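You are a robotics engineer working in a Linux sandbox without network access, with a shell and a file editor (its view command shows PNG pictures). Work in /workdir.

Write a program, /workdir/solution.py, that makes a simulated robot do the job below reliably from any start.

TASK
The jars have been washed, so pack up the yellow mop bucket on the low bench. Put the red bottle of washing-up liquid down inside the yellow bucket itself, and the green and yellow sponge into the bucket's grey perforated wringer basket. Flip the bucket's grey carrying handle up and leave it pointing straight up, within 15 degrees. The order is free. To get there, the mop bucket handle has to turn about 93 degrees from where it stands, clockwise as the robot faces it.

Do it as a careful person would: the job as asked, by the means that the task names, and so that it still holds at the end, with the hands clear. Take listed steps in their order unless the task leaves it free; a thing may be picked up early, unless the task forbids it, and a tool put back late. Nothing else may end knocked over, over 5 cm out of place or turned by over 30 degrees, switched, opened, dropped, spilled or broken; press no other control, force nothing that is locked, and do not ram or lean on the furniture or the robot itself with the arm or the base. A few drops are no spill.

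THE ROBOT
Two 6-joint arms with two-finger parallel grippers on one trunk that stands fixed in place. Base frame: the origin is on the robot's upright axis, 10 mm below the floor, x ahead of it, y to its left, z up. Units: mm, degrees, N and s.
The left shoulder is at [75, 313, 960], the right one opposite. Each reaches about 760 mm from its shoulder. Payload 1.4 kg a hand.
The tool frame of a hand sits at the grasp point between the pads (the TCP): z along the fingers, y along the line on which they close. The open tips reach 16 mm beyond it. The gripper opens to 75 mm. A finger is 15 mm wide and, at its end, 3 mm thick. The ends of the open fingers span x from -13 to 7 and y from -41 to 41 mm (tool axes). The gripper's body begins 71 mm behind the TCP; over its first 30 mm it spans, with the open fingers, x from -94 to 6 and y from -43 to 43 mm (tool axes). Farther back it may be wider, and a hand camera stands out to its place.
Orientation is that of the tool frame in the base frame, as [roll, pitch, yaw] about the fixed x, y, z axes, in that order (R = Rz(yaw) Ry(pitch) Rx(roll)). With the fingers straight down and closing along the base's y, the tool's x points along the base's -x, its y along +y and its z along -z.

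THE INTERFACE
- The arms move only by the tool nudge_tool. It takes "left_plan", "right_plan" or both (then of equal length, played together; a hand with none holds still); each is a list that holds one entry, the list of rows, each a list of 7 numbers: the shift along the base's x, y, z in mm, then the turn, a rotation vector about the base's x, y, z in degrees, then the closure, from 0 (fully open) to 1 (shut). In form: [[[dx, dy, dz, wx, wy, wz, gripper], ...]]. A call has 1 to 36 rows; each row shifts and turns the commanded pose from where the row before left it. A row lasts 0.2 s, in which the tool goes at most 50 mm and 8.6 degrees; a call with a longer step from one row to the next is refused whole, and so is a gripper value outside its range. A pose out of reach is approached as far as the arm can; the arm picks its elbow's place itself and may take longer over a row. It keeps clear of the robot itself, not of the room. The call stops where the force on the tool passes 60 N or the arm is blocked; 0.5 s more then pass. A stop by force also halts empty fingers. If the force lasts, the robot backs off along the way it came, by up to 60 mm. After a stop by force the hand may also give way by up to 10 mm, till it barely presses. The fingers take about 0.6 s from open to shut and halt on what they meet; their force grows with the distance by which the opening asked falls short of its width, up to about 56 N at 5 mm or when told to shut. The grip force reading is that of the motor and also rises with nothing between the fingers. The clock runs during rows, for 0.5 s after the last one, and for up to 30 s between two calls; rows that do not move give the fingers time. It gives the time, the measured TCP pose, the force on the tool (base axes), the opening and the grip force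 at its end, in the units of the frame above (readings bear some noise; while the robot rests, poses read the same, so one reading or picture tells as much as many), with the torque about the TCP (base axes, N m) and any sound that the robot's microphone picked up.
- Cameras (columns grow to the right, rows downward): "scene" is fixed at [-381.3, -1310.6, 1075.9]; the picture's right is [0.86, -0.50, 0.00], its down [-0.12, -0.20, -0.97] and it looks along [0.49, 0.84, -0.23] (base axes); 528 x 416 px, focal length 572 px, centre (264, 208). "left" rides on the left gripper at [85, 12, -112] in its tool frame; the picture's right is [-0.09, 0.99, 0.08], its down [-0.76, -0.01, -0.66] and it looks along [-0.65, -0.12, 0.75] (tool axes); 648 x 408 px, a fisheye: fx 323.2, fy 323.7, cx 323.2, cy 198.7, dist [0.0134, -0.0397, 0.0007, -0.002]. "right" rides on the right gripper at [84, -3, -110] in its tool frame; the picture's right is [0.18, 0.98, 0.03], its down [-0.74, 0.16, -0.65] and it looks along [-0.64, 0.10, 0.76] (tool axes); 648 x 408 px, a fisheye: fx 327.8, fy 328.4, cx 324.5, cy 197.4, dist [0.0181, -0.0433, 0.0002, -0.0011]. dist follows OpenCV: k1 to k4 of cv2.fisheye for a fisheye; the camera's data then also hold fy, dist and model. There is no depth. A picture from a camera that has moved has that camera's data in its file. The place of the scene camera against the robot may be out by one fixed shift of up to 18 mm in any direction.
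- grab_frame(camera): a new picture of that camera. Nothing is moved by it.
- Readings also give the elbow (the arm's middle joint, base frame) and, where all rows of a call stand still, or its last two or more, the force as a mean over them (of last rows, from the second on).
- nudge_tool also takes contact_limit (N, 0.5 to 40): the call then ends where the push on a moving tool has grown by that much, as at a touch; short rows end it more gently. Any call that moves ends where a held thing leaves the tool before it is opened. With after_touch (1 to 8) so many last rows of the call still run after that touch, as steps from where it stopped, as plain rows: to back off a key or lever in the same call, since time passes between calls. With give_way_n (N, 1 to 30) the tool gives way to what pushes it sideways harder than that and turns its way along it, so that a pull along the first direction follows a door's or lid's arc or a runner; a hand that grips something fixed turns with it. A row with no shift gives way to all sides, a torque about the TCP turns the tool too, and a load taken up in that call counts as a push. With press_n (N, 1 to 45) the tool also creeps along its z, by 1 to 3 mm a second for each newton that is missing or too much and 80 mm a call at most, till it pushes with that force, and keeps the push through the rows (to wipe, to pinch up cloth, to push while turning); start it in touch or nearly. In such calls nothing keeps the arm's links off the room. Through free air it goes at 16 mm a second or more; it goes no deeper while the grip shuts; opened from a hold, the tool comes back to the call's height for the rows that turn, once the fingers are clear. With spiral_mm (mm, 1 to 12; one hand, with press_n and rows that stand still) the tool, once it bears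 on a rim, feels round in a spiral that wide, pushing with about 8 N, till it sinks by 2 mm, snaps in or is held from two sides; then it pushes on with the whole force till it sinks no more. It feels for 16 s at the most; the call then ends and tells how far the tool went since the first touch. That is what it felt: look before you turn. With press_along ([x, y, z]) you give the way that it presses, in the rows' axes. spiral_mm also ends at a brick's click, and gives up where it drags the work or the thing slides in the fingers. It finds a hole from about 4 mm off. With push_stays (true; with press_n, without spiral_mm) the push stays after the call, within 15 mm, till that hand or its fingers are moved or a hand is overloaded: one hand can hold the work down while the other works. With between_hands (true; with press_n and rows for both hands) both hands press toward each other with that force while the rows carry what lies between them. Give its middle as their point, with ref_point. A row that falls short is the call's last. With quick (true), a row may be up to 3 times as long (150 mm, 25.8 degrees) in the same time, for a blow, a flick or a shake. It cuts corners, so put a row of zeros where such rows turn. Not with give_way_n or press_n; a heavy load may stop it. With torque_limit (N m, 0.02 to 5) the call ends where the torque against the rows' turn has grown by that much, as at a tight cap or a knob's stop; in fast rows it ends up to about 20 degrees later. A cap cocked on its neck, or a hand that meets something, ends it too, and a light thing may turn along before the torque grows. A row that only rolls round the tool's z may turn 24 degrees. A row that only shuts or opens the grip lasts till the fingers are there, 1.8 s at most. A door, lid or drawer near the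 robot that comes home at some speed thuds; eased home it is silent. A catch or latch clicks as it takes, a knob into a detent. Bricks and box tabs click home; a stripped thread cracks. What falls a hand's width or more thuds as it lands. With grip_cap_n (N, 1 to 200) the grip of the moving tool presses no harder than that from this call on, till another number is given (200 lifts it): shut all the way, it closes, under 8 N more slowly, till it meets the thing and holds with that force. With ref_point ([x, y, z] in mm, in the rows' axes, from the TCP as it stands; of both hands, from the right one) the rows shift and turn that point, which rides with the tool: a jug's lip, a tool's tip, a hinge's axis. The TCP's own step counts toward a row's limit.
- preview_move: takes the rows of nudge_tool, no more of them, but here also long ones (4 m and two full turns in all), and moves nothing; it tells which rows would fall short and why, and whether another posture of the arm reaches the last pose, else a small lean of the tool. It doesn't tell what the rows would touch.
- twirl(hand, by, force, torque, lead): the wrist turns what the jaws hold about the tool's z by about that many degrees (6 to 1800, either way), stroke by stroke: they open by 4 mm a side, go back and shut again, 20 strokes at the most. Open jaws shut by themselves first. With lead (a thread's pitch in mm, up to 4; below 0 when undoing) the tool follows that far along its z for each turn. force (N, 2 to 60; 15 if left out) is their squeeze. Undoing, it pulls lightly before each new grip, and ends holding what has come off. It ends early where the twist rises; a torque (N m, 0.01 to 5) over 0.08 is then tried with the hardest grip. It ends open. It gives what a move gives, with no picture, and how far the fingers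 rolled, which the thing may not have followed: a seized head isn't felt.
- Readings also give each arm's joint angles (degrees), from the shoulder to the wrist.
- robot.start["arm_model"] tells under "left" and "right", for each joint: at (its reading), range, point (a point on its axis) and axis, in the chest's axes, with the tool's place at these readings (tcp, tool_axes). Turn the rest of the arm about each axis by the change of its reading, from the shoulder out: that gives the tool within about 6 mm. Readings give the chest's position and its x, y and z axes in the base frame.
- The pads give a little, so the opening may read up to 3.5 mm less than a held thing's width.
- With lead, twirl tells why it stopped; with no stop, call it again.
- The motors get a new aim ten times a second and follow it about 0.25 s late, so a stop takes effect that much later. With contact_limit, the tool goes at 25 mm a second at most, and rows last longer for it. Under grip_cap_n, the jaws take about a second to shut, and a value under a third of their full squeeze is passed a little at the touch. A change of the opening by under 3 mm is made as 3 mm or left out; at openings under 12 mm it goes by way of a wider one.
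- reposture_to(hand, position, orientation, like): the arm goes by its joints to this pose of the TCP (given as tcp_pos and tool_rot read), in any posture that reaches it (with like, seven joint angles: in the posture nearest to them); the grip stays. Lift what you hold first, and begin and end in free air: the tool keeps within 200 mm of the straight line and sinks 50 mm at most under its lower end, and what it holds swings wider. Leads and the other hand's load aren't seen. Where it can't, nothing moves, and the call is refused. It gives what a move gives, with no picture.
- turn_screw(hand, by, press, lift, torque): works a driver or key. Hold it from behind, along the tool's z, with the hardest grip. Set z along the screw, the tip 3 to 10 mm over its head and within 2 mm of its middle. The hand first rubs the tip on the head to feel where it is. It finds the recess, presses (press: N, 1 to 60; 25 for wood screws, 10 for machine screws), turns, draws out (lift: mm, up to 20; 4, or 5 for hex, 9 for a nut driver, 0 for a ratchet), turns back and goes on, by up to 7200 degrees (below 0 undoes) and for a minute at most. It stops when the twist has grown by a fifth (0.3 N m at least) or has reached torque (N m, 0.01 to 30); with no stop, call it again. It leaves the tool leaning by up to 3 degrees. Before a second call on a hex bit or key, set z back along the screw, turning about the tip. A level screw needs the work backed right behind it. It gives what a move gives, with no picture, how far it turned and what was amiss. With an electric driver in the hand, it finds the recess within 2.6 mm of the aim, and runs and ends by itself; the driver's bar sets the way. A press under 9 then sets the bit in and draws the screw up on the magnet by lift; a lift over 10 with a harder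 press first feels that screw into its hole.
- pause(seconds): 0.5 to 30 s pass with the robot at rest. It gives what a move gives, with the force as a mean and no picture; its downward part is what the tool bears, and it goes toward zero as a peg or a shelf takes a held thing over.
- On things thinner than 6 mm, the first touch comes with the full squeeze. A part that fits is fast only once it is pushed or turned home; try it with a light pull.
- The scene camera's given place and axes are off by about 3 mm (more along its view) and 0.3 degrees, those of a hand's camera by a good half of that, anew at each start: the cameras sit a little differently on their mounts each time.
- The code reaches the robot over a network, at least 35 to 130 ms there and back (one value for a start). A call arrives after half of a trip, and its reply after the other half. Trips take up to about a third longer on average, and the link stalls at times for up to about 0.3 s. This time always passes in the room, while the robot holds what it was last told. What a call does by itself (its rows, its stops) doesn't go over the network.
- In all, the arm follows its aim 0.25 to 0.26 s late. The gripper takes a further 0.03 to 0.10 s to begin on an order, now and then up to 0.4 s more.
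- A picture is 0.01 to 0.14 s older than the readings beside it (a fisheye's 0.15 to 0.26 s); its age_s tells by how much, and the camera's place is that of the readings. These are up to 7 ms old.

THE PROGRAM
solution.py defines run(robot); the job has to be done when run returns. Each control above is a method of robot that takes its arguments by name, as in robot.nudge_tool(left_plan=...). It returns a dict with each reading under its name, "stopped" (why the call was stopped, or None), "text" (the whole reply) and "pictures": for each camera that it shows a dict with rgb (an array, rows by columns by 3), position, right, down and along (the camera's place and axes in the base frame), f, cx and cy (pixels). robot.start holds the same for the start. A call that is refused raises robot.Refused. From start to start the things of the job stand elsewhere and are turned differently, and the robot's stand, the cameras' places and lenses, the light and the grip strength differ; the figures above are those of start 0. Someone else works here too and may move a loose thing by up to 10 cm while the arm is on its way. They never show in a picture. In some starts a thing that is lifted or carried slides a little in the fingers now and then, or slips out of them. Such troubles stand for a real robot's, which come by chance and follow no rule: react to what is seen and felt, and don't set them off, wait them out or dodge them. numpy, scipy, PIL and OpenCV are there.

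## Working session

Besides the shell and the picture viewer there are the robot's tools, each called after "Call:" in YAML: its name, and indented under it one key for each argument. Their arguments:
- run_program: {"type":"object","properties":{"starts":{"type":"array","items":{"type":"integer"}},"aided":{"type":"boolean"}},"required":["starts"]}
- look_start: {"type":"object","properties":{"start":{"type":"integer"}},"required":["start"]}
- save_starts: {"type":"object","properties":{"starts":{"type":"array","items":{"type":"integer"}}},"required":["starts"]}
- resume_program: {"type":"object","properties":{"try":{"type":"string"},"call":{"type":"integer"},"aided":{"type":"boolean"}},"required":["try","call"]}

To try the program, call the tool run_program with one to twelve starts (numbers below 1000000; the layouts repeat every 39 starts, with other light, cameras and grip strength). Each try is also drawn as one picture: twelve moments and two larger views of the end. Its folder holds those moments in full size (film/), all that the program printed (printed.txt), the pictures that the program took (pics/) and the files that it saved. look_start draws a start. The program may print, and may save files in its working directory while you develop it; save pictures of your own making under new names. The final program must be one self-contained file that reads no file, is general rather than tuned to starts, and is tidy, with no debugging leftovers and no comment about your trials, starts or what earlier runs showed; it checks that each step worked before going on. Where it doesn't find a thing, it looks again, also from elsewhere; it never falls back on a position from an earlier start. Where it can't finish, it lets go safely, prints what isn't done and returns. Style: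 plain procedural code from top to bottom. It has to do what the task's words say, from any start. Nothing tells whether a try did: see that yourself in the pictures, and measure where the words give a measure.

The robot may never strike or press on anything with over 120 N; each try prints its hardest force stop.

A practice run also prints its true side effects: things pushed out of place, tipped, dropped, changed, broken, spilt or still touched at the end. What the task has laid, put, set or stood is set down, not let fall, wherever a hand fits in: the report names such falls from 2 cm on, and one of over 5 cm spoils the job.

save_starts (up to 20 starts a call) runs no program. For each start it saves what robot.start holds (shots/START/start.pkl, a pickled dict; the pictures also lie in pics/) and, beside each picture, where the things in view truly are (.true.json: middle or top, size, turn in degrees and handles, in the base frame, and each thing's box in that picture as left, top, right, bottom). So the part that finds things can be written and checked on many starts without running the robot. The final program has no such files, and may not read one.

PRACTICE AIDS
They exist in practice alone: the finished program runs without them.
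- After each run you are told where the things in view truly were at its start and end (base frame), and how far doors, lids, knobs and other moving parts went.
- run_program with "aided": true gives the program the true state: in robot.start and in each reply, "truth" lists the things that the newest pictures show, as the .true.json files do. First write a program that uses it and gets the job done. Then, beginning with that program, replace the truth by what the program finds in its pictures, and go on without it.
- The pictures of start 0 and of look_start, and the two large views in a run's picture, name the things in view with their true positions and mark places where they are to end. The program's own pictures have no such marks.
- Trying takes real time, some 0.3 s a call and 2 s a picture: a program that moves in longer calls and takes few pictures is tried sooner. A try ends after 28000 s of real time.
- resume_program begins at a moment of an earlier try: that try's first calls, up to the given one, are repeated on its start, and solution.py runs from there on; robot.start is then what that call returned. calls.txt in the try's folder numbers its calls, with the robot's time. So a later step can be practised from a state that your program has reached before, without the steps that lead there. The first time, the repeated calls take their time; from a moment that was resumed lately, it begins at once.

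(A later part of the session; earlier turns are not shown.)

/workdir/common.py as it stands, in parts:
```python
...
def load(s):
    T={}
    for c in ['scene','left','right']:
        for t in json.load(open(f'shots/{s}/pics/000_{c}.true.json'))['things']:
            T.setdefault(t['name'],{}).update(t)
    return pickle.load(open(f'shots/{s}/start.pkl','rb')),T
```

```bash
cd /workdir && ls && cat src/a_head.py src/b_cam.py
```

```text
D.pkl
D2.pkl
D3.pkl
common.py
devlib.py
e1.py
e2.py
f1.py
f2.py
f3.py
f4.py
f5.py
f6.py
f7.py
kin.py
mont.py
pics
runs
shots
show.py
solution.py
src
start0
summ.py
t1.py
v
vis0.py
"""Packs the mop bucket: bottle into the bucket, sponge into the wringer basket, handle upright.

Lengths are in mm and angles in degrees; a pose is a 4 x 4 matrix. The dict `w` holds all that is known about
the robot and the room. The bucket's frame lies on the bench under its middle, with x toward the basket.
"""
import cv2
import numpy as np
from scipy.ndimage import map_coordinates
from scipy.spatial.transform import Rotation

UP = np.array([0.0, 0.0, 1.0])

# The arms. Joints: azimuth, shoulder, elbow, wrist pitch, wrist yaw, roll.
SIDE = {'left': 1.0, 'right': -1.0}
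ARM_BASE = {hand: np.array([60.0, 300.0 * side, 960.0]) for hand, side in SIDE.items()}
SHOULDER, UPPER_ARM, FOREARM, WRIST, TOOL_Z, TOOL_X, ELBOW_BEND = 20.0, 264.0, 252.2, 74.0, 166.5, 44.0, 13.76
JOINT_MIN = np.array([-140.0, -80.0, 20.0, -88.0, 10.0, -118.0])
JOINT_MAX = np.array([140.0, 118.0, 170.0, 88.0, 170.0, 118.0])
OPEN = 75.0

# The bucket: half-axes and heights of its rings.
RIM, FOOT, WALL_TOP = (183.5, 134.8, 260.7), (153.8, 112.9, 4.0), (177.8, 131.3, 258.0)
BASKET_X, BASKET_RIM, BASKET_FLOOR = 64.5, (107.5, 107.5, 289.5), (64.0, 64.0, 157.0)
HANDLE, HANDLE_BAR, HINGE_Z, HANDLE_DOWN = (194.5, 143.0, 0.0), (8.7, 4.3), 246.0, 93.0


# ---------------------------------------------------------------- poses and kinematics

def unit(v):
    v = np.asarray(v, float)
    return v / (np.linalg.norm(v, axis=-1, keepdims=True) + 1e-12)


def sin(a):
    return np.sin(np.radians(a))


def cos(a):
    return np.cos(np.radians(a))


def atan2(y, x):
    return np.degrees(np.arctan2(y, x))


def vec(x, y, z):
    return np.stack(np.broadcast_arrays(x, y, z), -1).astype(float)


def pose(axes=np.eye(3), place=(0, 0, 0)):
    place = np.asarray(place, float)
    T = np.zeros(np.broadcast_shapes(axes.shape[:-2], place.shape[:-1]) + (4, 4))
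    T[..., :3, :3], T[..., :3, 3], T[..., 3, 3] = axes, place, 1
    return T


def shift(place):
    return pose(place=place)


def turn(rotvec):
    rotvec = np.array(rotvec, float)
    axes = Rotation.from_rotvec(rotvec.reshape(-1, 3), degrees=True).as_matrix()
    return pose(axes.reshape(rotvec.shape + (3,)))


def turn_between(A, B):
    return Rotation.from_matrix(B[..., :3, :3] @ np.swapaxes(A[..., :3, :3], -1, -2)).as_rotvec(degrees=True)


def inv(T):
    axes = np.swapaxes(T[..., :3, :3], -1, -2)
    return pose(axes, -(axes @ T[..., :3, 3:])[..., 0])


def carry(T, points):
    """Points (n x 3) given in the frame T, in the frame that T is given in."""
    return points @ np.swapaxes(T[..., :3, :3], -1, -2) + T[..., None, :3, 3]


def arm_shape(hand, q):
    """The tool's pose, and the elbow, the wrist's two joints and its motor."""
    out, across = vec(cos(q[..., 0]), sin(q[..., 0]), 0), vec(-sin(q[..., 0]), cos(q[..., 0]), 0)
    shoulder, elbow, pitch, yaw, roll = (q[..., i:i + 1] for i in range(1, 6))
    upper, fore, link, x0 = (sin(a) * out + cos(a) * UP for a in (
        shoulder, shoulder + elbow - ELBOW_BEND, shoulder + elbow + pitch, shoulder + elbow + pitch + 90))
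    at_elbow = ARM_BASE[hand] + SHOULDER * out + UPPER_ARM * upper
    at_pitch = at_elbow + FOREARM * fore
    at_yaw = at_pitch + WRIST * link
    z = sin(yaw) * link + cos(yaw) * across
    x = cos(roll) * x0 + sin(roll) * np.cross(z, x0)
    tool = pose(np.stack([x, np.cross(z, x), z], -1), at_yaw + TOOL_Z * z + TOOL_X * x)
    return tool, (at_elbow, at_pitch, at_yaw, at_yaw - 58 * x0)


def arm_joints(hand, T):
    """Joint angles for a tool pose. Beyond reach the elbow's angle goes on falling, below its range."""
    x, z = T[..., :3, 0], T[..., :3, 2]
    wrist = T[..., :3, 3] - TOOL_Z * z - TOOL_X * x - ARM_BASE[hand]
    azimuth = atan2(wrist[..., 1], wrist[..., 0])
    out, across = vec(cos(azimuth), sin(azimuth), 0), vec(-sin(azimuth), cos(azimuth), 0)
    yaw = np.degrees(np.arccos(np.clip((z * across).sum(-1), -1, 1)))
    link = atan2((z * out).sum(-1), z[..., 2]) % 360
    r, h = (wrist * out).sum(-1) - SHOULDER - WRIST * sin(link), wrist[..., 2] - WRIST * cos(link)
    c = (r * r + h * h - UPPER_ARM ** 2 - FOREARM ** 2) / (2 * UPPER_ARM * FOREARM)
    bend = np.degrees(np.arccos(np.clip(c, -1, 1)))
    shoulder = atan2(r, h) - atan2(FOREARM * sin(bend), UPPER_ARM + FOREARM * cos(bend))
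    x0 = vec(cos(link) * cos(azimuth), cos(link) * sin(azimuth), -sin(link))
    roll = atan2((x * np.cross(z, x0)).sum(-1), (x * x0).sum(-1))
    elbow = bend + ELBOW_BEND
    return np.stack([azimuth, shoulder, elbow - 100 * np.maximum(c - 1, 0), link - shoulder - elbow, yaw, roll], -1)


# ---------------------------------------------------------------- what is truly where
# One Kalman filter holds the bucket's place and turn, the scene camera's error, and for each arm the errors of
# its six joint readings and a shift. Every picture of the bucket improves all of them.

SLOT = {'bucket': np.arange(0, 4), 'scene': np.arange(4, 10), 'left': np.arange(10, 19), 'right': np.arange(19, 28)}
DRIFT = {'scene': np.zeros(6), 'left': np.r_[[0.12] * 3, [0.3] * 3, [0.7] * 3]}
DRIFT['right'] = DRIFT['left']


def first_covariance():
    """Joint errors turn a hand by degrees, yet they largely cancel in the place of its fingertips."""
    cov = np.diag(np.r_[100, 100, 30, 30, [0.3] * 3, [8] * 3, ([2.5] * 6 + [3] * 3) * 2] ** 2.0)
    q = np.array([0.0, 45, 90, 35, 90, 0])
    lever = (arm_shape('left', q + np.eye(6))[0] - arm_shape('left', q)[0])[:, :3, 3] / [4, 7, 4]
    for hand in SIDE:
        joints = np.ix_(SLOT[hand][:6], SLOT[hand][:6])
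        cov[joints] = np.linalg.inv(np.linalg.inv(cov[joints]) + lever @ lever.T)
    return cov


def bucket_pose(state):
    return shift(state[..., :3]) @ turn(vec(0, 0, state[..., 3]))


def read_pose(w, hand):
    axes = Rotation.from_euler('xyz', w['read'][hand + '_tool_rot'], degrees=True).as_matrix()
    return pose(axes, w['read'][hand + '_tcp_pos'])


def true_pose(state, hand, q):
    """Where the tool truly is when its joints read q."""
    error = state[..., SLOT[hand]]
    return shift(error[..., 6:]) @ arm_shape(hand, q + error[..., :6])[0]


def joints_for(w, hand, T):
    """What the joints have to read for the tool to be truly at T, and the degrees they then have to spare."""
    error = w['state'][SLOT[hand]]
    true = arm_joints(hand, shift(-error[6:]) @ T)
    q = true - error[:6]
    return q, np.minimum(np.minimum(q - JOINT_MIN, JOINT_MAX - q).min(-1), true[..., 2] - JOINT_MIN[2])


def joints_now(w, hand):
    return arm_joints(hand, read_pose(w, hand))


def tool_pose(w, hand):
    return true_pose(w['state'], hand, joints_now(w, hand))


# ---------------------------------------------------------------- pictures

def project(view, points):
    """Pixels of points given in the camera's frame."""
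    r = np.hypot(points[..., 0], points[..., 1]) + 1e-9
    if view.get('model') == 'fisheye':
        t = np.minimum(np.arctan2(r, points[..., 2]), 1.45)
        scale = t * np.polyval([*view['dist'][::-1], 1], t * t) / r
    else:
        scale = 1 / np.maximum(points[..., 2], 1)
    return points[..., :2] * scale[..., None] * [view['f'], view.get('fy', view['f'])] + [view['cx'], view['cy']]


def sight(view, pixels):
    """Directions, in the camera's frame, in which pixels look."""
    xy = (np.asarray(pixels, float) - [view['cx'], view['cy']]) / [view['f'], view.get('fy', view['f'])]
    d = np.linalg.norm(xy, axis=-1) + 1e-9
    if view.get('model') == 'fisheye':
        t = np.linspace(0, 1.45, 400)
        return unit(vec(xy[..., 0], xy[..., 1], d / np.tan(np.interp(d, t * np.polyval([*view['dist'][::-1], 1], t * t), t))))
    return unit(vec(xy[..., 0], xy[..., 1], 1))


def sample(image, pixels, order=1):
    return map_coordinates(image, [pixels[..., 1], pixels[..., 0]], order=order)


def outline(view, solids):
    """The pixels covered by convex solids, each given by points in the camera's frame."""
    mask = np.zeros(view['rgb'].shape[:2], np.uint8)
    for points in solids:
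        cv2.fillConvexPoly(mask, cv2.convexHull(np.round(project(view, points) * 16).astype(np.int32)), 1, 8, 4)
    return mask


def make_view(w, camera, picture):
    """A picture with its camera's data, its colour maps and the part of it that the gripper leaves free."""
    view = dict(picture, camera=camera)
    u, _, v = np.linalg.svd(np.column_stack([picture['right'], picture['down'], picture['along']]))
    view['given'] = pose(u @ v, picture['position'])
    free = np.ones(view['rgb'].shape[:2], np.uint8)
    if camera in SIDE:
        view['joints'] = joints_now(w, camera)
        view['mount'] = w['mount'][camera] = inv(read_pose(w, camera)) @ view['given']
        finger = np.array([[-9, -1, 17], [8, -1, 15], [8, 3, 15], [9, -1, -68], [9, 25, -68], [9, 24, -52],
                           [-96, -1, -68], [-96, -1, -55]]) + [0, w['read'][camera + '_width'] / 2, 0]
        body = vec(*np.meshgrid([-60, 9], np.linspace(-62, 62, 7), [-63, -120])).reshape(-1, 3)
        free -= outline(view, [carry(inv(view['mount']), part) for part in (finger, finger * [1, -1, 1], body)])
        rows, columns = np.indices(free.shape)
        free[np.hypot(columns - view['cx'], rows - view['cy']) > 1.02 * view['f']] = 0
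    view['free'] = cv2.erode(free, np.ones((7, 7), np.uint8), borderValue=0).astype(np.float32)
    r, g, b = cv2.split(cv2.GaussianBlur(view['rgb'].astype(np.float32), (0, 0), 0.6))
    yellow = np.minimum(r, 1.3 * g) - b - 2 * np.maximum(0, g - 1.15 * r) - np.maximum(0, r - 1.5 * g)
    view['yellow'] = np.clip(yellow / (np.maximum(r, g) + 12) / 0.6, 0, 1)
    view['chroma'] = (r ** 1.5 + g ** 1.5) / 2 - b ** 1.5
    return view


def camera_pose(state, view):
    if view['camera'] in SIDE:
        return true_pose(state, view['camera'], view['joints']) @ view['mount']
    error = state[..., SLOT['scene']]
    return shift(error[..., 3:]) @ view['given'] @ turn(error[..., :3])
```

```bash
cd /workdir && cat src/c_bucket.py t1.py common.py mont.py show.py
```

```text
# ---------------------------------------------------------------- seeing the bucket

def ring(size, angles, x=0.0):
    return vec(x + size[0] * cos(angles), size[1] * sin(angles), size[2])


def handle_frame(angle):
    """The handle's frame in the bucket's, at an angle from upright. The bow lies toward its -y."""
    return shift(HINGE_Z * UP) @ turn(vec(np.asarray(angle) - 90, 0, 0))


def bucket_tubes(angle):
    """Rim, foot, basket rim and handle, as (frame, centre line, half-width, half-height)."""
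    return [(pose(), ring(RIM, np.linspace(0, 360, 121)), 4.8, 8.1),
            (pose(), ring(FOOT, np.linspace(0, 360, 61)), 4.0, 4.0),
            (pose(), ring(BASKET_RIM, np.linspace(0, 360, 73), BASKET_X), 4.0, 1.5),
            (handle_frame(angle), ring(HANDLE, np.linspace(180, 360, 61)), *HANDLE_BAR)]


def draw_bucket(view, in_camera, angle):
    """Which part shows in each pixel: 1 rim, 2 wall, 3 basket rim, 4 handle, 5 the rest of the basket."""
    around = np.linspace(0, 360, 49)
    wall = np.linspace(np.add(FOOT, [4, 4, -2]), WALL_TOP, 7)
    basket = np.linspace(BASKET_FLOOR, np.add(BASKET_RIM, -3), 4)
    parts = [(2, [ring(size, around) for size in [(0, 0, 0), *wall]]),
             (5, [ring(size, around, BASKET_X) for size in [(0, 0, BASKET_FLOOR[2]), *basket]])]
    for direction in (-90, 0, 90):
        clip = vec([[108], [130], [130], [108]], [-25, 25], [[290], [290], [262], [262]])
        parts.append((5, carry(shift([BASKET_X, 0, 0]) @ turn(direction * UP), clip)))
    for label, (frame, line, width, height) in enumerate(bucket_tubes(angle), 1):
        side = np.cross(unit(np.gradient(line, axis=0)), UP)
        parts.append((label, [carry(frame, line + width * cos(a) * side + 1.1 * height * sin(a) * UP)[::2]
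                              for a in range(0, 361, 60)]))
    quads, labels = [], []
    for label, grid in parts:
        grid = np.array(grid)
        quads.extend(np.stack([grid[:-1, :-1], grid[:-1, 1:], grid[1:, 1:], grid[1:, :-1]], 2).reshape(-1, 4, 3))
        labels.extend([label] * (len(quads) - len(labels)))
    quads = carry(in_camera, np.array(quads))
    corners = np.round(project(view, quads) * 16).astype(np.int32)
    image = np.zeros(view['free'].shape, np.uint8)
    for i in np.argsort(-np.linalg.norm(quads.mean(1), axis=1)):
        cv2.fillConvexPoly(image, corners[i], labels[i], 8, 4)
    return image


def bucket_contours(eye, angle):
    """Points on the contours seen from `eye`, their outward normals and their parts' labels."""
    found = []
    for label, (frame, line, width, height) in enumerate(bucket_tubes(angle), 1):
        line, up = carry(frame, line), frame[:3, 2]
        along = unit(np.gradient(line, axis=0))
        side, normal = np.cross(along, up), unit(np.cross(along, line - eye))
        a, b = width * (normal * side).sum(1, keepdims=True), height * (normal * up).sum(1, keepdims=True)
        offset = (width * a * side + height * b * up) / np.hypot(a, b)
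        found += [(line + s * offset, s * normal, np.full(len(line), label)) for s in (1, -1)]
    low, high = ring(np.add(FOOT, [4, 4, 0]), np.arange(361)), ring(WALL_TOP, np.arange(361))
    normal = unit(np.cross(np.gradient(low + high, axis=0), high - low))
    for i in np.nonzero(np.diff((normal * ((low + high) / 2 - eye)).sum(1) > 0))[0]:
        found.append((np.linspace(low[i], high[i], 18)[1:15], np.tile(normal[i], (14, 1)), np.full(14, 2)))
    return [np.concatenate(column) for column in zip(*found)]


def match_edges(view, in_camera, angle, reach):
    """For the contour points with yellow on just one side: the nearest such edge within `reach` pixels."""
    points, normals, labels = bucket_contours(inv(in_camera)[:3, 3], angle)
    drawn = draw_bucket(view, in_camera, angle)
    pixels = project(view, carry(in_camera, points))
    across = unit(project(view, carry(in_camera, points + normals)) - pixels)
    inner, outer, beyond = (sample(drawn, pixels + d * across, 0) for d in (-1.2, 2.2, 4))
    is_yellow = np.array([False, True, True, False, False, False])
    keep = (inner == labels) & (is_yellow[outer] != is_yellow[labels]) & (is_yellow[beyond] == is_yellow[outer])
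    keep &= sample(view['free'], pixels, 0) > 0
    points, pixels, across = points[keep], pixels[keep], across[keep] * np.where(is_yellow[labels[keep]], -1, 1)[:, None]
    steps, taps = np.arange(-reach - 1.5, reach + 1.6, 0.25), np.arange(-6, 7)
    kernel = taps * np.exp(-taps ** 2 / 18) / 8.1
    scan = pixels[:, None] + steps[:, None] * across[:, None]
    coarse, fine = (np.lib.stride_tricks.sliding_window_view(sample(view[key], scan), 13, axis=1) @ kernel
                    for key in ('yellow', 'chroma'))
    steps = steps[6:-6]
    best = (coarse * np.exp(-0.5 * (steps / reach) ** 2)).argmax(1)
    strong = coarse[np.arange(len(best)), best] > 0.1
    best = np.where(abs(steps - steps[best, None]) <= 2.5, fine, -np.inf).argmax(1)
    return points[strong], (pixels + steps[best, None] * across)[strong], across[strong], len(points)


def fit_bucket(view, state, cov, angle, reaches):
    """One update of the filter. Gives the new state and covariance, and how well the picture bears them out."""
    used = np.r_[SLOT['bucket'], SLOT[view['camera']]]
    nudges = np.vstack([np.zeros(len(state)), 1e-3 * np.eye(len(state))[used]])
    prior, new = np.linalg.inv(cov), state.copy()
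    for reach in reaches:
        points, edges, across, expected = match_edges(view, inv(camera_pose(new, view)) @ bucket_pose(new), angle, reach)
        scale = max(reach / 4, 0.7)
        for _ in range(4):
            in_camera = inv(camera_pose(new + nudges, view)) @ bucket_pose(new + nudges)
            miss = ((project(view, carry(in_camera, points)) - edges) * across).sum(-1)
            slope = np.zeros((len(state), len(points)))
            slope[used] = (miss[1:] - miss[0]) / 1e-3
            weight = 0.25 / (scale ** 2 + miss[0] ** 2)
            information = prior + (slope * weight) @ slope.T
            new -= np.linalg.solve(information, slope @ (weight * miss[0]) + prior @ (new - state))
    hits = int((abs(miss[0]) < 1.2).sum())
    return {'state': new, 'cov': np.linalg.inv(information), 'hits': hits, 'share': hits / max(expected, 1),
            'expected': expected, 'surprise': (new - state) @ prior @ (new - state)}


def guess_buckets(view, state):
    """The few places and turns of the bucket that best explain the yellow in a picture."""
    grid = np.stack(np.meshgrid(np.arange(200, 800, 18), np.arange(-400, 620, 18), [state[2]],
                                np.arange(0, 360, 20)), -1).reshape(-1, 4).astype(float)
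    inside = np.vstack([ring((170, 122, 262), np.linspace(95, 265, 9)), ring((125, 95, 262), [135, 180, 225]),
                        ring((135, 95, 30), np.arange(0, 360, 72))])
    basket = ring((75, 75, 290), np.arange(0, 360, 60), BASKET_X)
    around = ring((210, 160, 285), np.arange(0, 360, 30))
    in_camera, score = inv(camera_pose(state, view)) @ bucket_pose(grid), 0
    evidence = cv2.GaussianBlur((np.clip(3 * view['yellow'] - 1, 0, 1) - 0.4) * view['free'], (0, 0), 2)
    for points, weight in ((inside, 1.3), (basket, -0.6), (around, -0.7)):
        score = score + weight * sample(evidence, project(view, carry(in_camera, points)), 0).mean(1)
    guesses = []
    for _ in range(3):
        guesses.append(grid[score.argmax()])
        apart = grid - guesses[-1]
        score[(np.hypot(apart[:, 0], apart[:, 1]) < 80) & (cos(apart[:, 3]) > 0.7)] = -np.inf
    return guesses


def search_bucket(w, views):
    """Finds the bucket anew, wherever it stands, as the guess that all the views bear out best."""
    best = (0, None)
    for first in views:
        for guess in guess_buckets(first, w['state']):
            fit = {'state': np.r_[guess, w['state'][4:]], 'cov': w['cov'].copy()}
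            fit['cov'][:4, :4] += np.diag([60.0, 60, 0, 25]) ** 2
            merit = 0
            for view in sorted(views, key=lambda v: v is not first):
                better = fit_bucket(view, fit['state'], fit['cov'], w['handle'], (36, 26, 18, 12, 8, 5, 3))
                if better['hits'] >= 30 and better['share'] > 0.5:
                    fit, merit = better, merit + better['hits'] * better['share'] - better['surprise']
                elif view is first:
                    break
            best = max(best, (merit, fit), key=lambda entry: entry[0])
    if best[0] < 50:
        return False
    w['state'], w['cov'] = best[1]['state'], best[1]['cov']
    return True


def track_bucket(w, view):
    """Updates the filter from a view. Gives True, False if the view contradicts it, None if it shows too little."""
    for doubt, reaches in (((0.7, 0.7, 0, 0.15), (14, 9, 5, 3, 3)), ((25, 25, 0, 8), (36, 26, 18, 12, 8, 5, 3))):
        drift = np.zeros(len(w['state']))
        drift[SLOT['bucket']], drift[SLOT[view['camera']]] = doubt, DRIFT[view['camera']]
        fit = fit_bucket(view, w['state'], w['cov'] + np.diag(drift ** 2), w['handle'], reaches)
        if fit['hits'] >= 25 and fit['share'] > 0.5 and fit['surprise'] < 30:
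            w['state'], w['cov'] = fit['state'], fit['cov']
            return True
        if fit['expected'] < 45:
            return None
    return False
import time,sys
from common import *
exec(''.join(open(f'src/{f}.py').read() for f in ['a_head','b_cam','c_bucket']))
from vis0 import truepose
np.set_printoptions(precision=1,suppress=True,linewidth=200)
def one(s):
    st,T=load(s);Rb,pb=truepose(T);t0=time.process_time()
    w=dict(read=st,mount={},state=np.r_[500,0,385,np.zeros(25)],cov=first_covariance(),handle=93.)
    V=[make_view(w,c,p) for c,p in st['pictures'].items()]
    ok=search_bucket(w,V);t1=time.process_time()-t0
    e=w['state'][:4]-np.r_[pb,atan2(Rb[1,0],Rb[0,0])];e[3]=(e[3]+180)%360-180
    F=[fit_bucket(v,w['state'],w['cov'],93,(3,)) for v in V]
    return f"{s} {ok} {e} {[(f['hits'],round(f['share'],2)) for f in F]} {t1:.1f}"
from multiprocessing import Pool
for o in Pool(2).map(one,range(40)):print(o)
import json,pickle,numpy as np
def load(s):
    T={}
    for c in ['scene','left','right']:
        for t in json.load(open(f'shots/{s}/pics/000_{c}.true.json'))['things']:
            T.setdefault(t['name'],{}).update(t)
    return pickle.load(open(f'shots/{s}/start.pkl','rb')),T
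import sys,pickle,numpy as np,cv2
from PIL import Image
def mont(ims,cols,out):
    h=max(i.shape[0] for i in ims);w=max(i.shape[1] for i in ims)
    rows=(len(ims)+cols-1)//cols
    M=np.zeros((rows*h,cols*w,3),np.uint8)
    for k,i in enumerate(ims):
        M[k//cols*h:k//cols*h+i.shape[0],k%cols*w:k%cols*w+i.shape[1]]=i if i.ndim==3 else i[...,None]
    Image.fromarray(M).save(out)
if __name__=='__main__':
    cam=sys.argv[1];a,b=int(sys.argv[2]),int(sys.argv[3])
    ims=[]
    for s in range(a,b):
        st=pickle.load(open(f'shots/{s}/start.pkl','rb'))
        im=st['pictures'][cam]['rgb'].copy()
        cv2.putText(im,str(s),(10,30),0,1,(255,0,255),2)
        ims.append(im)
    mont(ims,int(sys.argv[4]),sys.argv[5])
import sys,pickle,cv2,numpy as np
from mont import mont
L=pickle.load(open(sys.argv[1]+'/log.pkl','rb'))
idx=eval(sys.argv[2]);ims=[]
for i in idx:
    if i>=len(L):break
    im=(255*(L[i]['pic']['rgb']/255.)**0.7).astype(np.uint8)
    cv2.putText(im,f"{i} {L[i]['cam']} {L[i]['tag']}",(10,25),0,.7,(255,0,255),2);ims.append(im)
mont(ims,int(sys.argv[3]) if len(sys.argv)>3 else 3,'v/a.png')
```

```bash
cd /workdir && cat devlib.py e2.py; ls runs runs/005*; cat shots/0/pics/*scene*.true.json | head -120
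```

```text
import pickle
CMD={}; GRIP={'left':0.,'right':0.}; LAST={}; LOG=[]
def init(robot):
    LAST.update(robot.start)
    for h in SIDE: CMD[h]=(np.array(robot.start[h+'_tcp_pos']),rpy(robot.start[h+'_tool_rot']))
def play(robot,h,poses,**kw):
    rows=[];p0,R0=CMD[h]
    for p,R in poses:
        rows.append([*map(float,p-p0),*map(float,Rot.from_matrix(R@R0.T).as_rotvec(degrees=True)),GRIP[h]]);p0,R0=p,R
    for i in range(0,len(rows),36):
        r=robot.nudge_tool(**{h+'_plan':[rows[i:i+36]]},**kw);LAST.update(r)
        if r['stopped']: print('STOP',r['stopped']);break
    CMD[h]=(p0,R0)
    return r
def goq(robot,h,p,R,mm=30,dg=7):
    q0=ik(h,*CMD[h]);q1=ik(h,p,R)
    for n in range(1,200):
        P=[fk(h,q0+(q1-q0)*k/n)[:2] for k in range(n+1)]
        if all(np.linalg.norm(a[0]-b[0])<mm and Rot.from_matrix(a[1]@b[1].T).magnitude()<np.radians(dg) for a,b in zip(P,P[1:])):break
    return play(robot,h,P[1:]+[P[-1]]*2)
def line(robot,h,p,R=None,mm=20,dg=6,**kw):
    p0,R0=CMD[h];R=R0 if R is None else R;p=np.array(p,float)
    w=Rot.from_matrix(R@R0.T).as_rotvec()
    n=int(max(1,np.ceil(np.linalg.norm(p-p0)/mm),np.ceil(np.degrees(np.linalg.norm(w))/dg)))
    return play(robot,h,[(p0+(p-p0)*k/n,Rot.from_rotvec(w*k/n).as_matrix()@R0) for k in range(1,n+1)],**kw)
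def grip(robot,h,g,**kw):
    GRIP[h]=float(g); return play(robot,h,[CMD[h]],**kw)
def snap(robot,c,tag=''):
    r=robot.grab_frame(camera=c)
    LOG.append(dict(tag=tag,cam=c,pic=r['pictures'][c],truth=r.get('truth'),read={k:v for k,v in LAST.items() if k not in('pictures','truth','text')},cmd=dict(CMD)))
    return r['pictures'][c]
def dump(): pickle.dump(LOG,open('log.pkl','wb'))
def frame(z,x):
    z=unit(z);x=np.array(x,float);x=unit(x-(x@z)*z);return np.column_stack([x,np.cross(z,x),z])
def truth(r): return {t['name']:t for t in r['truth']}
def run(robot):
    init(robot);T=truth(robot.start);H=T['mop bucket handle']
    piv=np.array(H['pivot']);hp=np.array(H['handles'][0])
    park={h:fk(h,np.radians([35*SIDE[h],-10,95,70,90,0]))[:2] for h in SIDE}
    goq(robot,'left',np.array([330,300,850.]),frame([.5,0,-1],[-1,0,0]))
    goq(robot,'right',np.array([330,-200,800.]),frame([.5,.5,-1],[-1,0,0]))
    for h,p,z,x in [('right',[400,-110,650],[.4,1,-.3],[0,0,-1]),
        ('left',[400,200,760],[.7,-.3,-1],[-1,0,0]),
        ('left',[410,120,650],[1,-.3,-.4],[0,0,-1]),
        ('left',[430,110,640],[1,-.3,-.2],[0,1,-.2]),
        ('left',[430,110,600],[1,-.3,0],[0,1,-.2]),
        ('left',[430,110,630],[1,-.3,0],[0,0,-1]),
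        ('left',[430,150,630],[1,-.3,0],[0,-1,-.2]),
        ('left',[430,240,630],[1,0,0],[0,-1,-.2]),
        ('left',[430,220,700],[1,0,-.5],[0,-1,-.2]),
        ('left',[400,150,760],[0,0,-1],[-1,0,0]),
        ('left',[330,120,680],[0,0,-1],[-1,0,0]),
        ('left',[330,120,680],[0,0,-1],[0,1,0]),
        ('left',[430,120,750],[0,0,-1],[0,1,0]),
        ('left',[470,120,730],[0,0,-1],[0,1,0]),
        ]:
        R=frame(z,x);p=np.array(p,float);q=ik(h,p,R)
        print(h,p,None if q is None else np.degrees(q).round(),ok(q))
        if not ok(q):continue
        r=goq(robot,h,p,R)
        print((np.array(r[h+'_tcp_pos'])-p).round(1))
        for c in ['left','right','scene']:snap(robot,c)
    dump()
runs:
003_start23
004_start18
004_start21
005_start33

runs/005_start33:
calls.txt
film
film.png
log.pkl
pics
printed.txt
solution.py
{"time_s": 0.0, "things": [{"name": "washing-up liquid", "centre": [571.0, 323.0, 505.0], "size": [78.0, 50.0, 225.0], "yaw": 63.0, "tilt": 0, "foot_top_z": [393.0, 618.0], "box": [256, 221, 270, 271]}, {"name": "sponge", "centre": [573.0, -179.0, 409.0], "corners": [[608.0, -137.0, 422.0], [548.0, -131.0, 396.0], [539.0, -220.0, 396.0], [598.0, -226.0, 396.0]], "top_z": 424.0, "box": [337, 303, 374, 329]}, {"name": "mop bucket", "top": [573.0, 71.0, 550.0], "size": [91.0, 91.0], "yaw": 164.0}, {"name": "mop bucket handle", "centre": [661.0, 142.0, 634.0], "handles": [[675.0, 190.0, 631.0]], "moves": "turns", "axis": [-0.96, 0.28, 0.0], "pivot": [635.0, 53.0, 639.0], "now": 93.0, "shut_open": [93.0, -93.0]}]}
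```

View /workdir/start0/pics/000_scene.png

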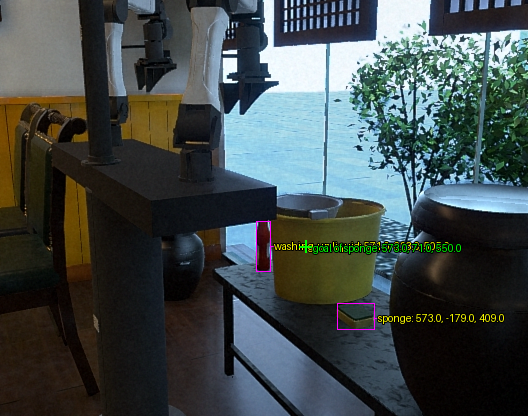

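```bash
cd /workdir && python show.py runs/005_start33 "[1,3,6,9,24,27]" 3; cat runs/005_start33/printed.txt; cat kin.py; python - <<'E'
import pickle
L=pickle.load(open('runs/005_start33/log.pkl','rb'))
for t in L[3]['truth']:print(t)
print(L[3]['read'])
E
```

```text
right [ 400. -110.  650.] [ 10.  77. 129. -88.  35. -23.] False
left [400. 200. 760.] [-11.  25. 142. -23.  98. -18.] True
[-1.5  2.6  2.5]
left [410. 120. 650.] [ -33.   78.  136. -103.   75.   -6.] False
left [430. 110. 640.] [ -42.   95.  117. -111.   65.   70.] False
left [430. 110. 600.] [ -43.  114.   95. -119.   64.   78.] False
left [430. 110. 630.] [ -34.  102.  115. -127.   73.    0.] False
left [430. 150. 630.] [ -15.  111.  109. -130.   91.  -78.] False
left [430. 240. 630.] [  -5.  114.  111. -135.   85.  -79.] False
left [430. 220. 700.] [  -9.   72.  148. -103.   82.  -84.] False
left [400. 150. 760.] [-21.  45.  94.  41.  90. -21.] True
[-0.9  1.1  4.1]
left [330. 120. 680.] [-30.  50. 110.  20.  90. -30.] True
[ 2.7 -1.6  4.4]
left [330. 120. 680.] [-40.  49. 113.  18.  90.  50.] True
[-1.6  2.2 -1.5]
left [430. 120. 750.] [-31.  50.  87.  43.  90.  59.] True
[-0.2 -1.2  3.5]
left [470. 120. 730.] [-29.  59.  74.  47.  90.  61.] True
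[-0.1 -1.5  5.9]
import numpy as np
from scipy.spatial.transform import Rotation as Rot

SIDE = {'left': 1.0, 'right': -1.0}
SH_OFF, UPPER, FORE, WRIST, TOOL_Z, TOOL_X, BEND = 20.0, 264.0, 252.2, 74.0, 166.5, 44.0, np.radians(13.76)
LO = np.radians([-148, -88, 2, -88, 2, -118.0])
HI = np.radians([148, 118, 175, 88, 178, 118.0])
def base(hand): return np.array([60.0, 300.0 * SIDE[hand], 960.0])
def unit(v):
    v=np.asarray(v,float); return v/np.linalg.norm(v,axis=-1,keepdims=True)
def fk(hand, q):
    """q: azimuth, shoulder, elbow, pitch, yaw, roll (rad), right-arm sign convention"""
    er = np.array([np.cos(q[0]), np.sin(q[0]), 0]); et = np.array([-er[1], er[0], 0]); ez = np.array([0, 0, 1.0])
    d = lambda a: np.sin(a) * er + np.cos(a) * ez
    S = base(hand) + SH_OFF * er
    E = S + UPPER * d(q[1]); P = E + FORE * d(q[1] + q[2] - BEND)
    a = q[1] + q[2] + q[3]
    W = P + WRIST * d(a)
    x0 = d(a + np.pi / 2)
    b = q[4] - np.pi / 2
    z = np.cos(b) * d(a) - np.sin(b) * et
    y0 = np.cross(z, x0)
    x = np.cos(q[5]) * x0 + np.sin(q[5]) * y0
    R = np.column_stack([x, np.cross(z, x), z])
    return W + TOOL_Z * z + TOOL_X * x, R, (S, E, P, W)
def ik(hand, p, R):
    W = p - TOOL_Z * R[:, 2] - TOOL_X * R[:, 0] - base(hand)
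    az = np.arctan2(W[1], W[0])
    er = np.array([np.cos(az), np.sin(az), 0]); et = np.array([-er[1], er[0], 0])
    z = R[:, 2]
    b = -np.arcsin(np.clip(z @ et, -1, 1))
    a = np.arctan2(z @ er, z[2]) % (2 * np.pi)
    r = np.hypot(W[0], W[1]) - SH_OFF - WRIST * np.sin(a); h = W[2] - WRIST * np.cos(a)
    c = (r * r + h * h - UPPER ** 2 - FORE ** 2) / (2 * UPPER * FORE)
    if abs(c) > 1: return None
    e = np.arccos(c)
    s = np.arctan2(r, h) - np.arctan2(FORE * np.sin(e), UPPER + FORE * np.cos(e))
    x0 = np.cos(a) * er - np.sin(a) * np.array([0, 0, 1.0])
    roll = np.arctan2(R[:, 0] @ np.cross(z, x0), R[:, 0] @ x0)
    return np.array([az, s, e + BEND, a - s - e - BEND, b + np.pi / 2, roll])
def ok(q, m=2):
    return q is not None and np.all(q > LO + np.radians(m)) and np.all(q < HI - np.radians(m))
def rpy(o): return Rot.from_euler('xyz', o, degrees=True).as_matrix()
{'name': 'washing-up liquid', 'centre': [442.0, 402.0, 501.0], 'size': [78.0, 50.0, 225.0], 'yaw': 98.0, 'tilt': 0, 'foot_top_z': [389.0, 614.0]}
{'name': 'sponge', 'centre': [456.0, -275.0, 405.0], 'corners': [[501.0, -304.0, 406.0], [500.0, -244.0, 392.0], [410.0, -246.0, 392.0], [411.0, -306.0, 392.0]], 'top_z': 421.0}
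{'name': 'mop bucket', 'top': [616.0, 29.0, 546.0], 'size': [91.0, 91.0], 'yaw': -86.0}
{'name': 'mop bucket handle', 'centre': [519.0, 87.0, 630.0], 'handles': [[469.0, 83.0, 627.0]], 'moves': 'turns', 'axis': [0.07, -1.0, 0.0], 'pivot': [612.0, 94.0, 635.0], 'now': 93.0, 'shut_open': [93.0, -93.0]}
{'name': 'mop bucket', 'centre': [612.0, 94.0, 534.0], 'size': [376.0, 273.0, 290.0], 'yaw': -86.0, 'tilt': 0, 'foot_top_z': [389.0, 679.0]}
{'name': 'jar lid', 'centre': [507.0, -556.0, 806.0], 'size': [295.0, 286.0, 54.0], 'yaw': -48.0, 'tilt': 0, 'foot_top_z': [779.0, 833.0]}
{'name': 'earthenware jar', 'centre': [507.0, -556.0, 594.0], 'size': [356.0, 339.0, 410.0], 'yaw': -48.0, 'tilt': 0, 'foot_top_z': [389.0, 799.0]}
{'stopped': None, 't': 10.3, 'left_tcp_pos': [399.1, 151.1, 764.1], 'left_tool_rot': [-179.6, 0.2, 180.0], 'left_wrist_force': [-4.4, 2.4, 0.7], 'left_moment': [-0.08, 0.04, -0.04], 'left_width': 75.0, 'left_grasp_force': 0.0, 'left_joint angles': [21.1, 44.0, 0.0, 95.0, 40.7, 89.7, 21.1], 'left_elbow': [250.1, 226.9, 1150.1], 'right_tcp_pos': [329.9, -199.2, 798.6], 'right_tool_rot': [151.7, 20.8, 168.8], 'right_wrist_force': [2.8, 1.5, -1.9], 'right_moment': [-0.03, 0.06, -0.05], 'right_width': 75.0, 'right_grasp_force': 0.1, 'right_joint angles': [5.9, 9.2, 0.0, 148.6, -5.8, 68.8, 17.2], 'right_elbow': [122.0, -294.0, 1220.6], 'chest position': [-0.0, 0.2, 960.1], 'chest axes': [[1.0, 0.0, 0.0], [0.0, 1.0, 0.0], [0.0, 0.0, 1.0]], 'arm_model': {'left': {'at': [11.8, 7.8, 0.0, 87.78, 84.46, 89.67, 11.8], 'range': [[-148.0, 173.0], [-88.0, 118.0], [0.0, 0.0], [2.0, 175.0], [-88.0, 88.0], [2.0, 178.0], [-118.0, 118.0]], 'point': [[60.0, 300.0, -40.9], [79.6, 295.9, 0.0], [79.6, 295.9, 0.0], [114.6, 288.6, 261.6], [359.0, 237.5, 297.5], [397.7, 229.5, 223.4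], [358.9, 237.3, 188.2]], 'axis': [[0.0, 0.0, -1.0], [0.2045, 0.9789, 0.0], [0.0, 0.0, 0.0], [0.2045, 0.9789, 0.0], [0.2045, 0.9789, 0.0], [0.9789, -0.2045, -0.0006], [0.0017, 0.0055, 1.0]], 'slides': [False, False, False, False, False, False, False], 'tcp': [314.7, 236.6, 57.2], 'tool_axes': [[-1.0, -0.0001, 0.0017], [-0.0001, 1.0, -0.0055], [-0.0017, -0.0055, -1.0]]}, 'right': {'at': [44.89, 18.52, 0.0, 83.14, 77.82, 89.39, 44.77], 'range': [[-148.0, 173.0], [-88.0, 118.0], [0.0, 0.0], [2.0, 175.0], [-88.0, 88.0], [2.0, 178.0], [-118.0, 118.0]], 'point': [[60.0, -300.0, -40.9], [74.2, -285.9, 0.0], [74.2, -285.9, 0.0], [133.6, -226.7, 250.3], [312.1, -48.8, 259.6], [340.6, -20.5, 186.0], [312.6, -47.8, 150.3]], 'axis': [[0.0, 0.0, 1.0], [-0.7058, 0.7085, 0.0], [0.0, 0.0, 0.0], [-0.7058, 0.7085, 0.0], [-0.7058, 0.7085, 0.0], [-0.7084, -0.7057, -0.0091], [-0.0011, 0.014, -0.9999]], 'slides': [False, False, False, False, False, False, False], 'tcp': [268.4, -46.1, 19.4], 'tool_axes': [[-1.0, -0.0022, 0.001], [-0.0022, 0.9999, 0.014], [-0.0011, 0.014, -0.9999]]}}, 'left_mean force': [-4.75, 2.35, 1.33], 'right_mean force': [2.64, 0.85, -1.43], "left joints allow a turn about the tool's z of": [140.0, -100.0], "right joints allow a turn about the tool's z of": [100.0, -140.0]}
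```

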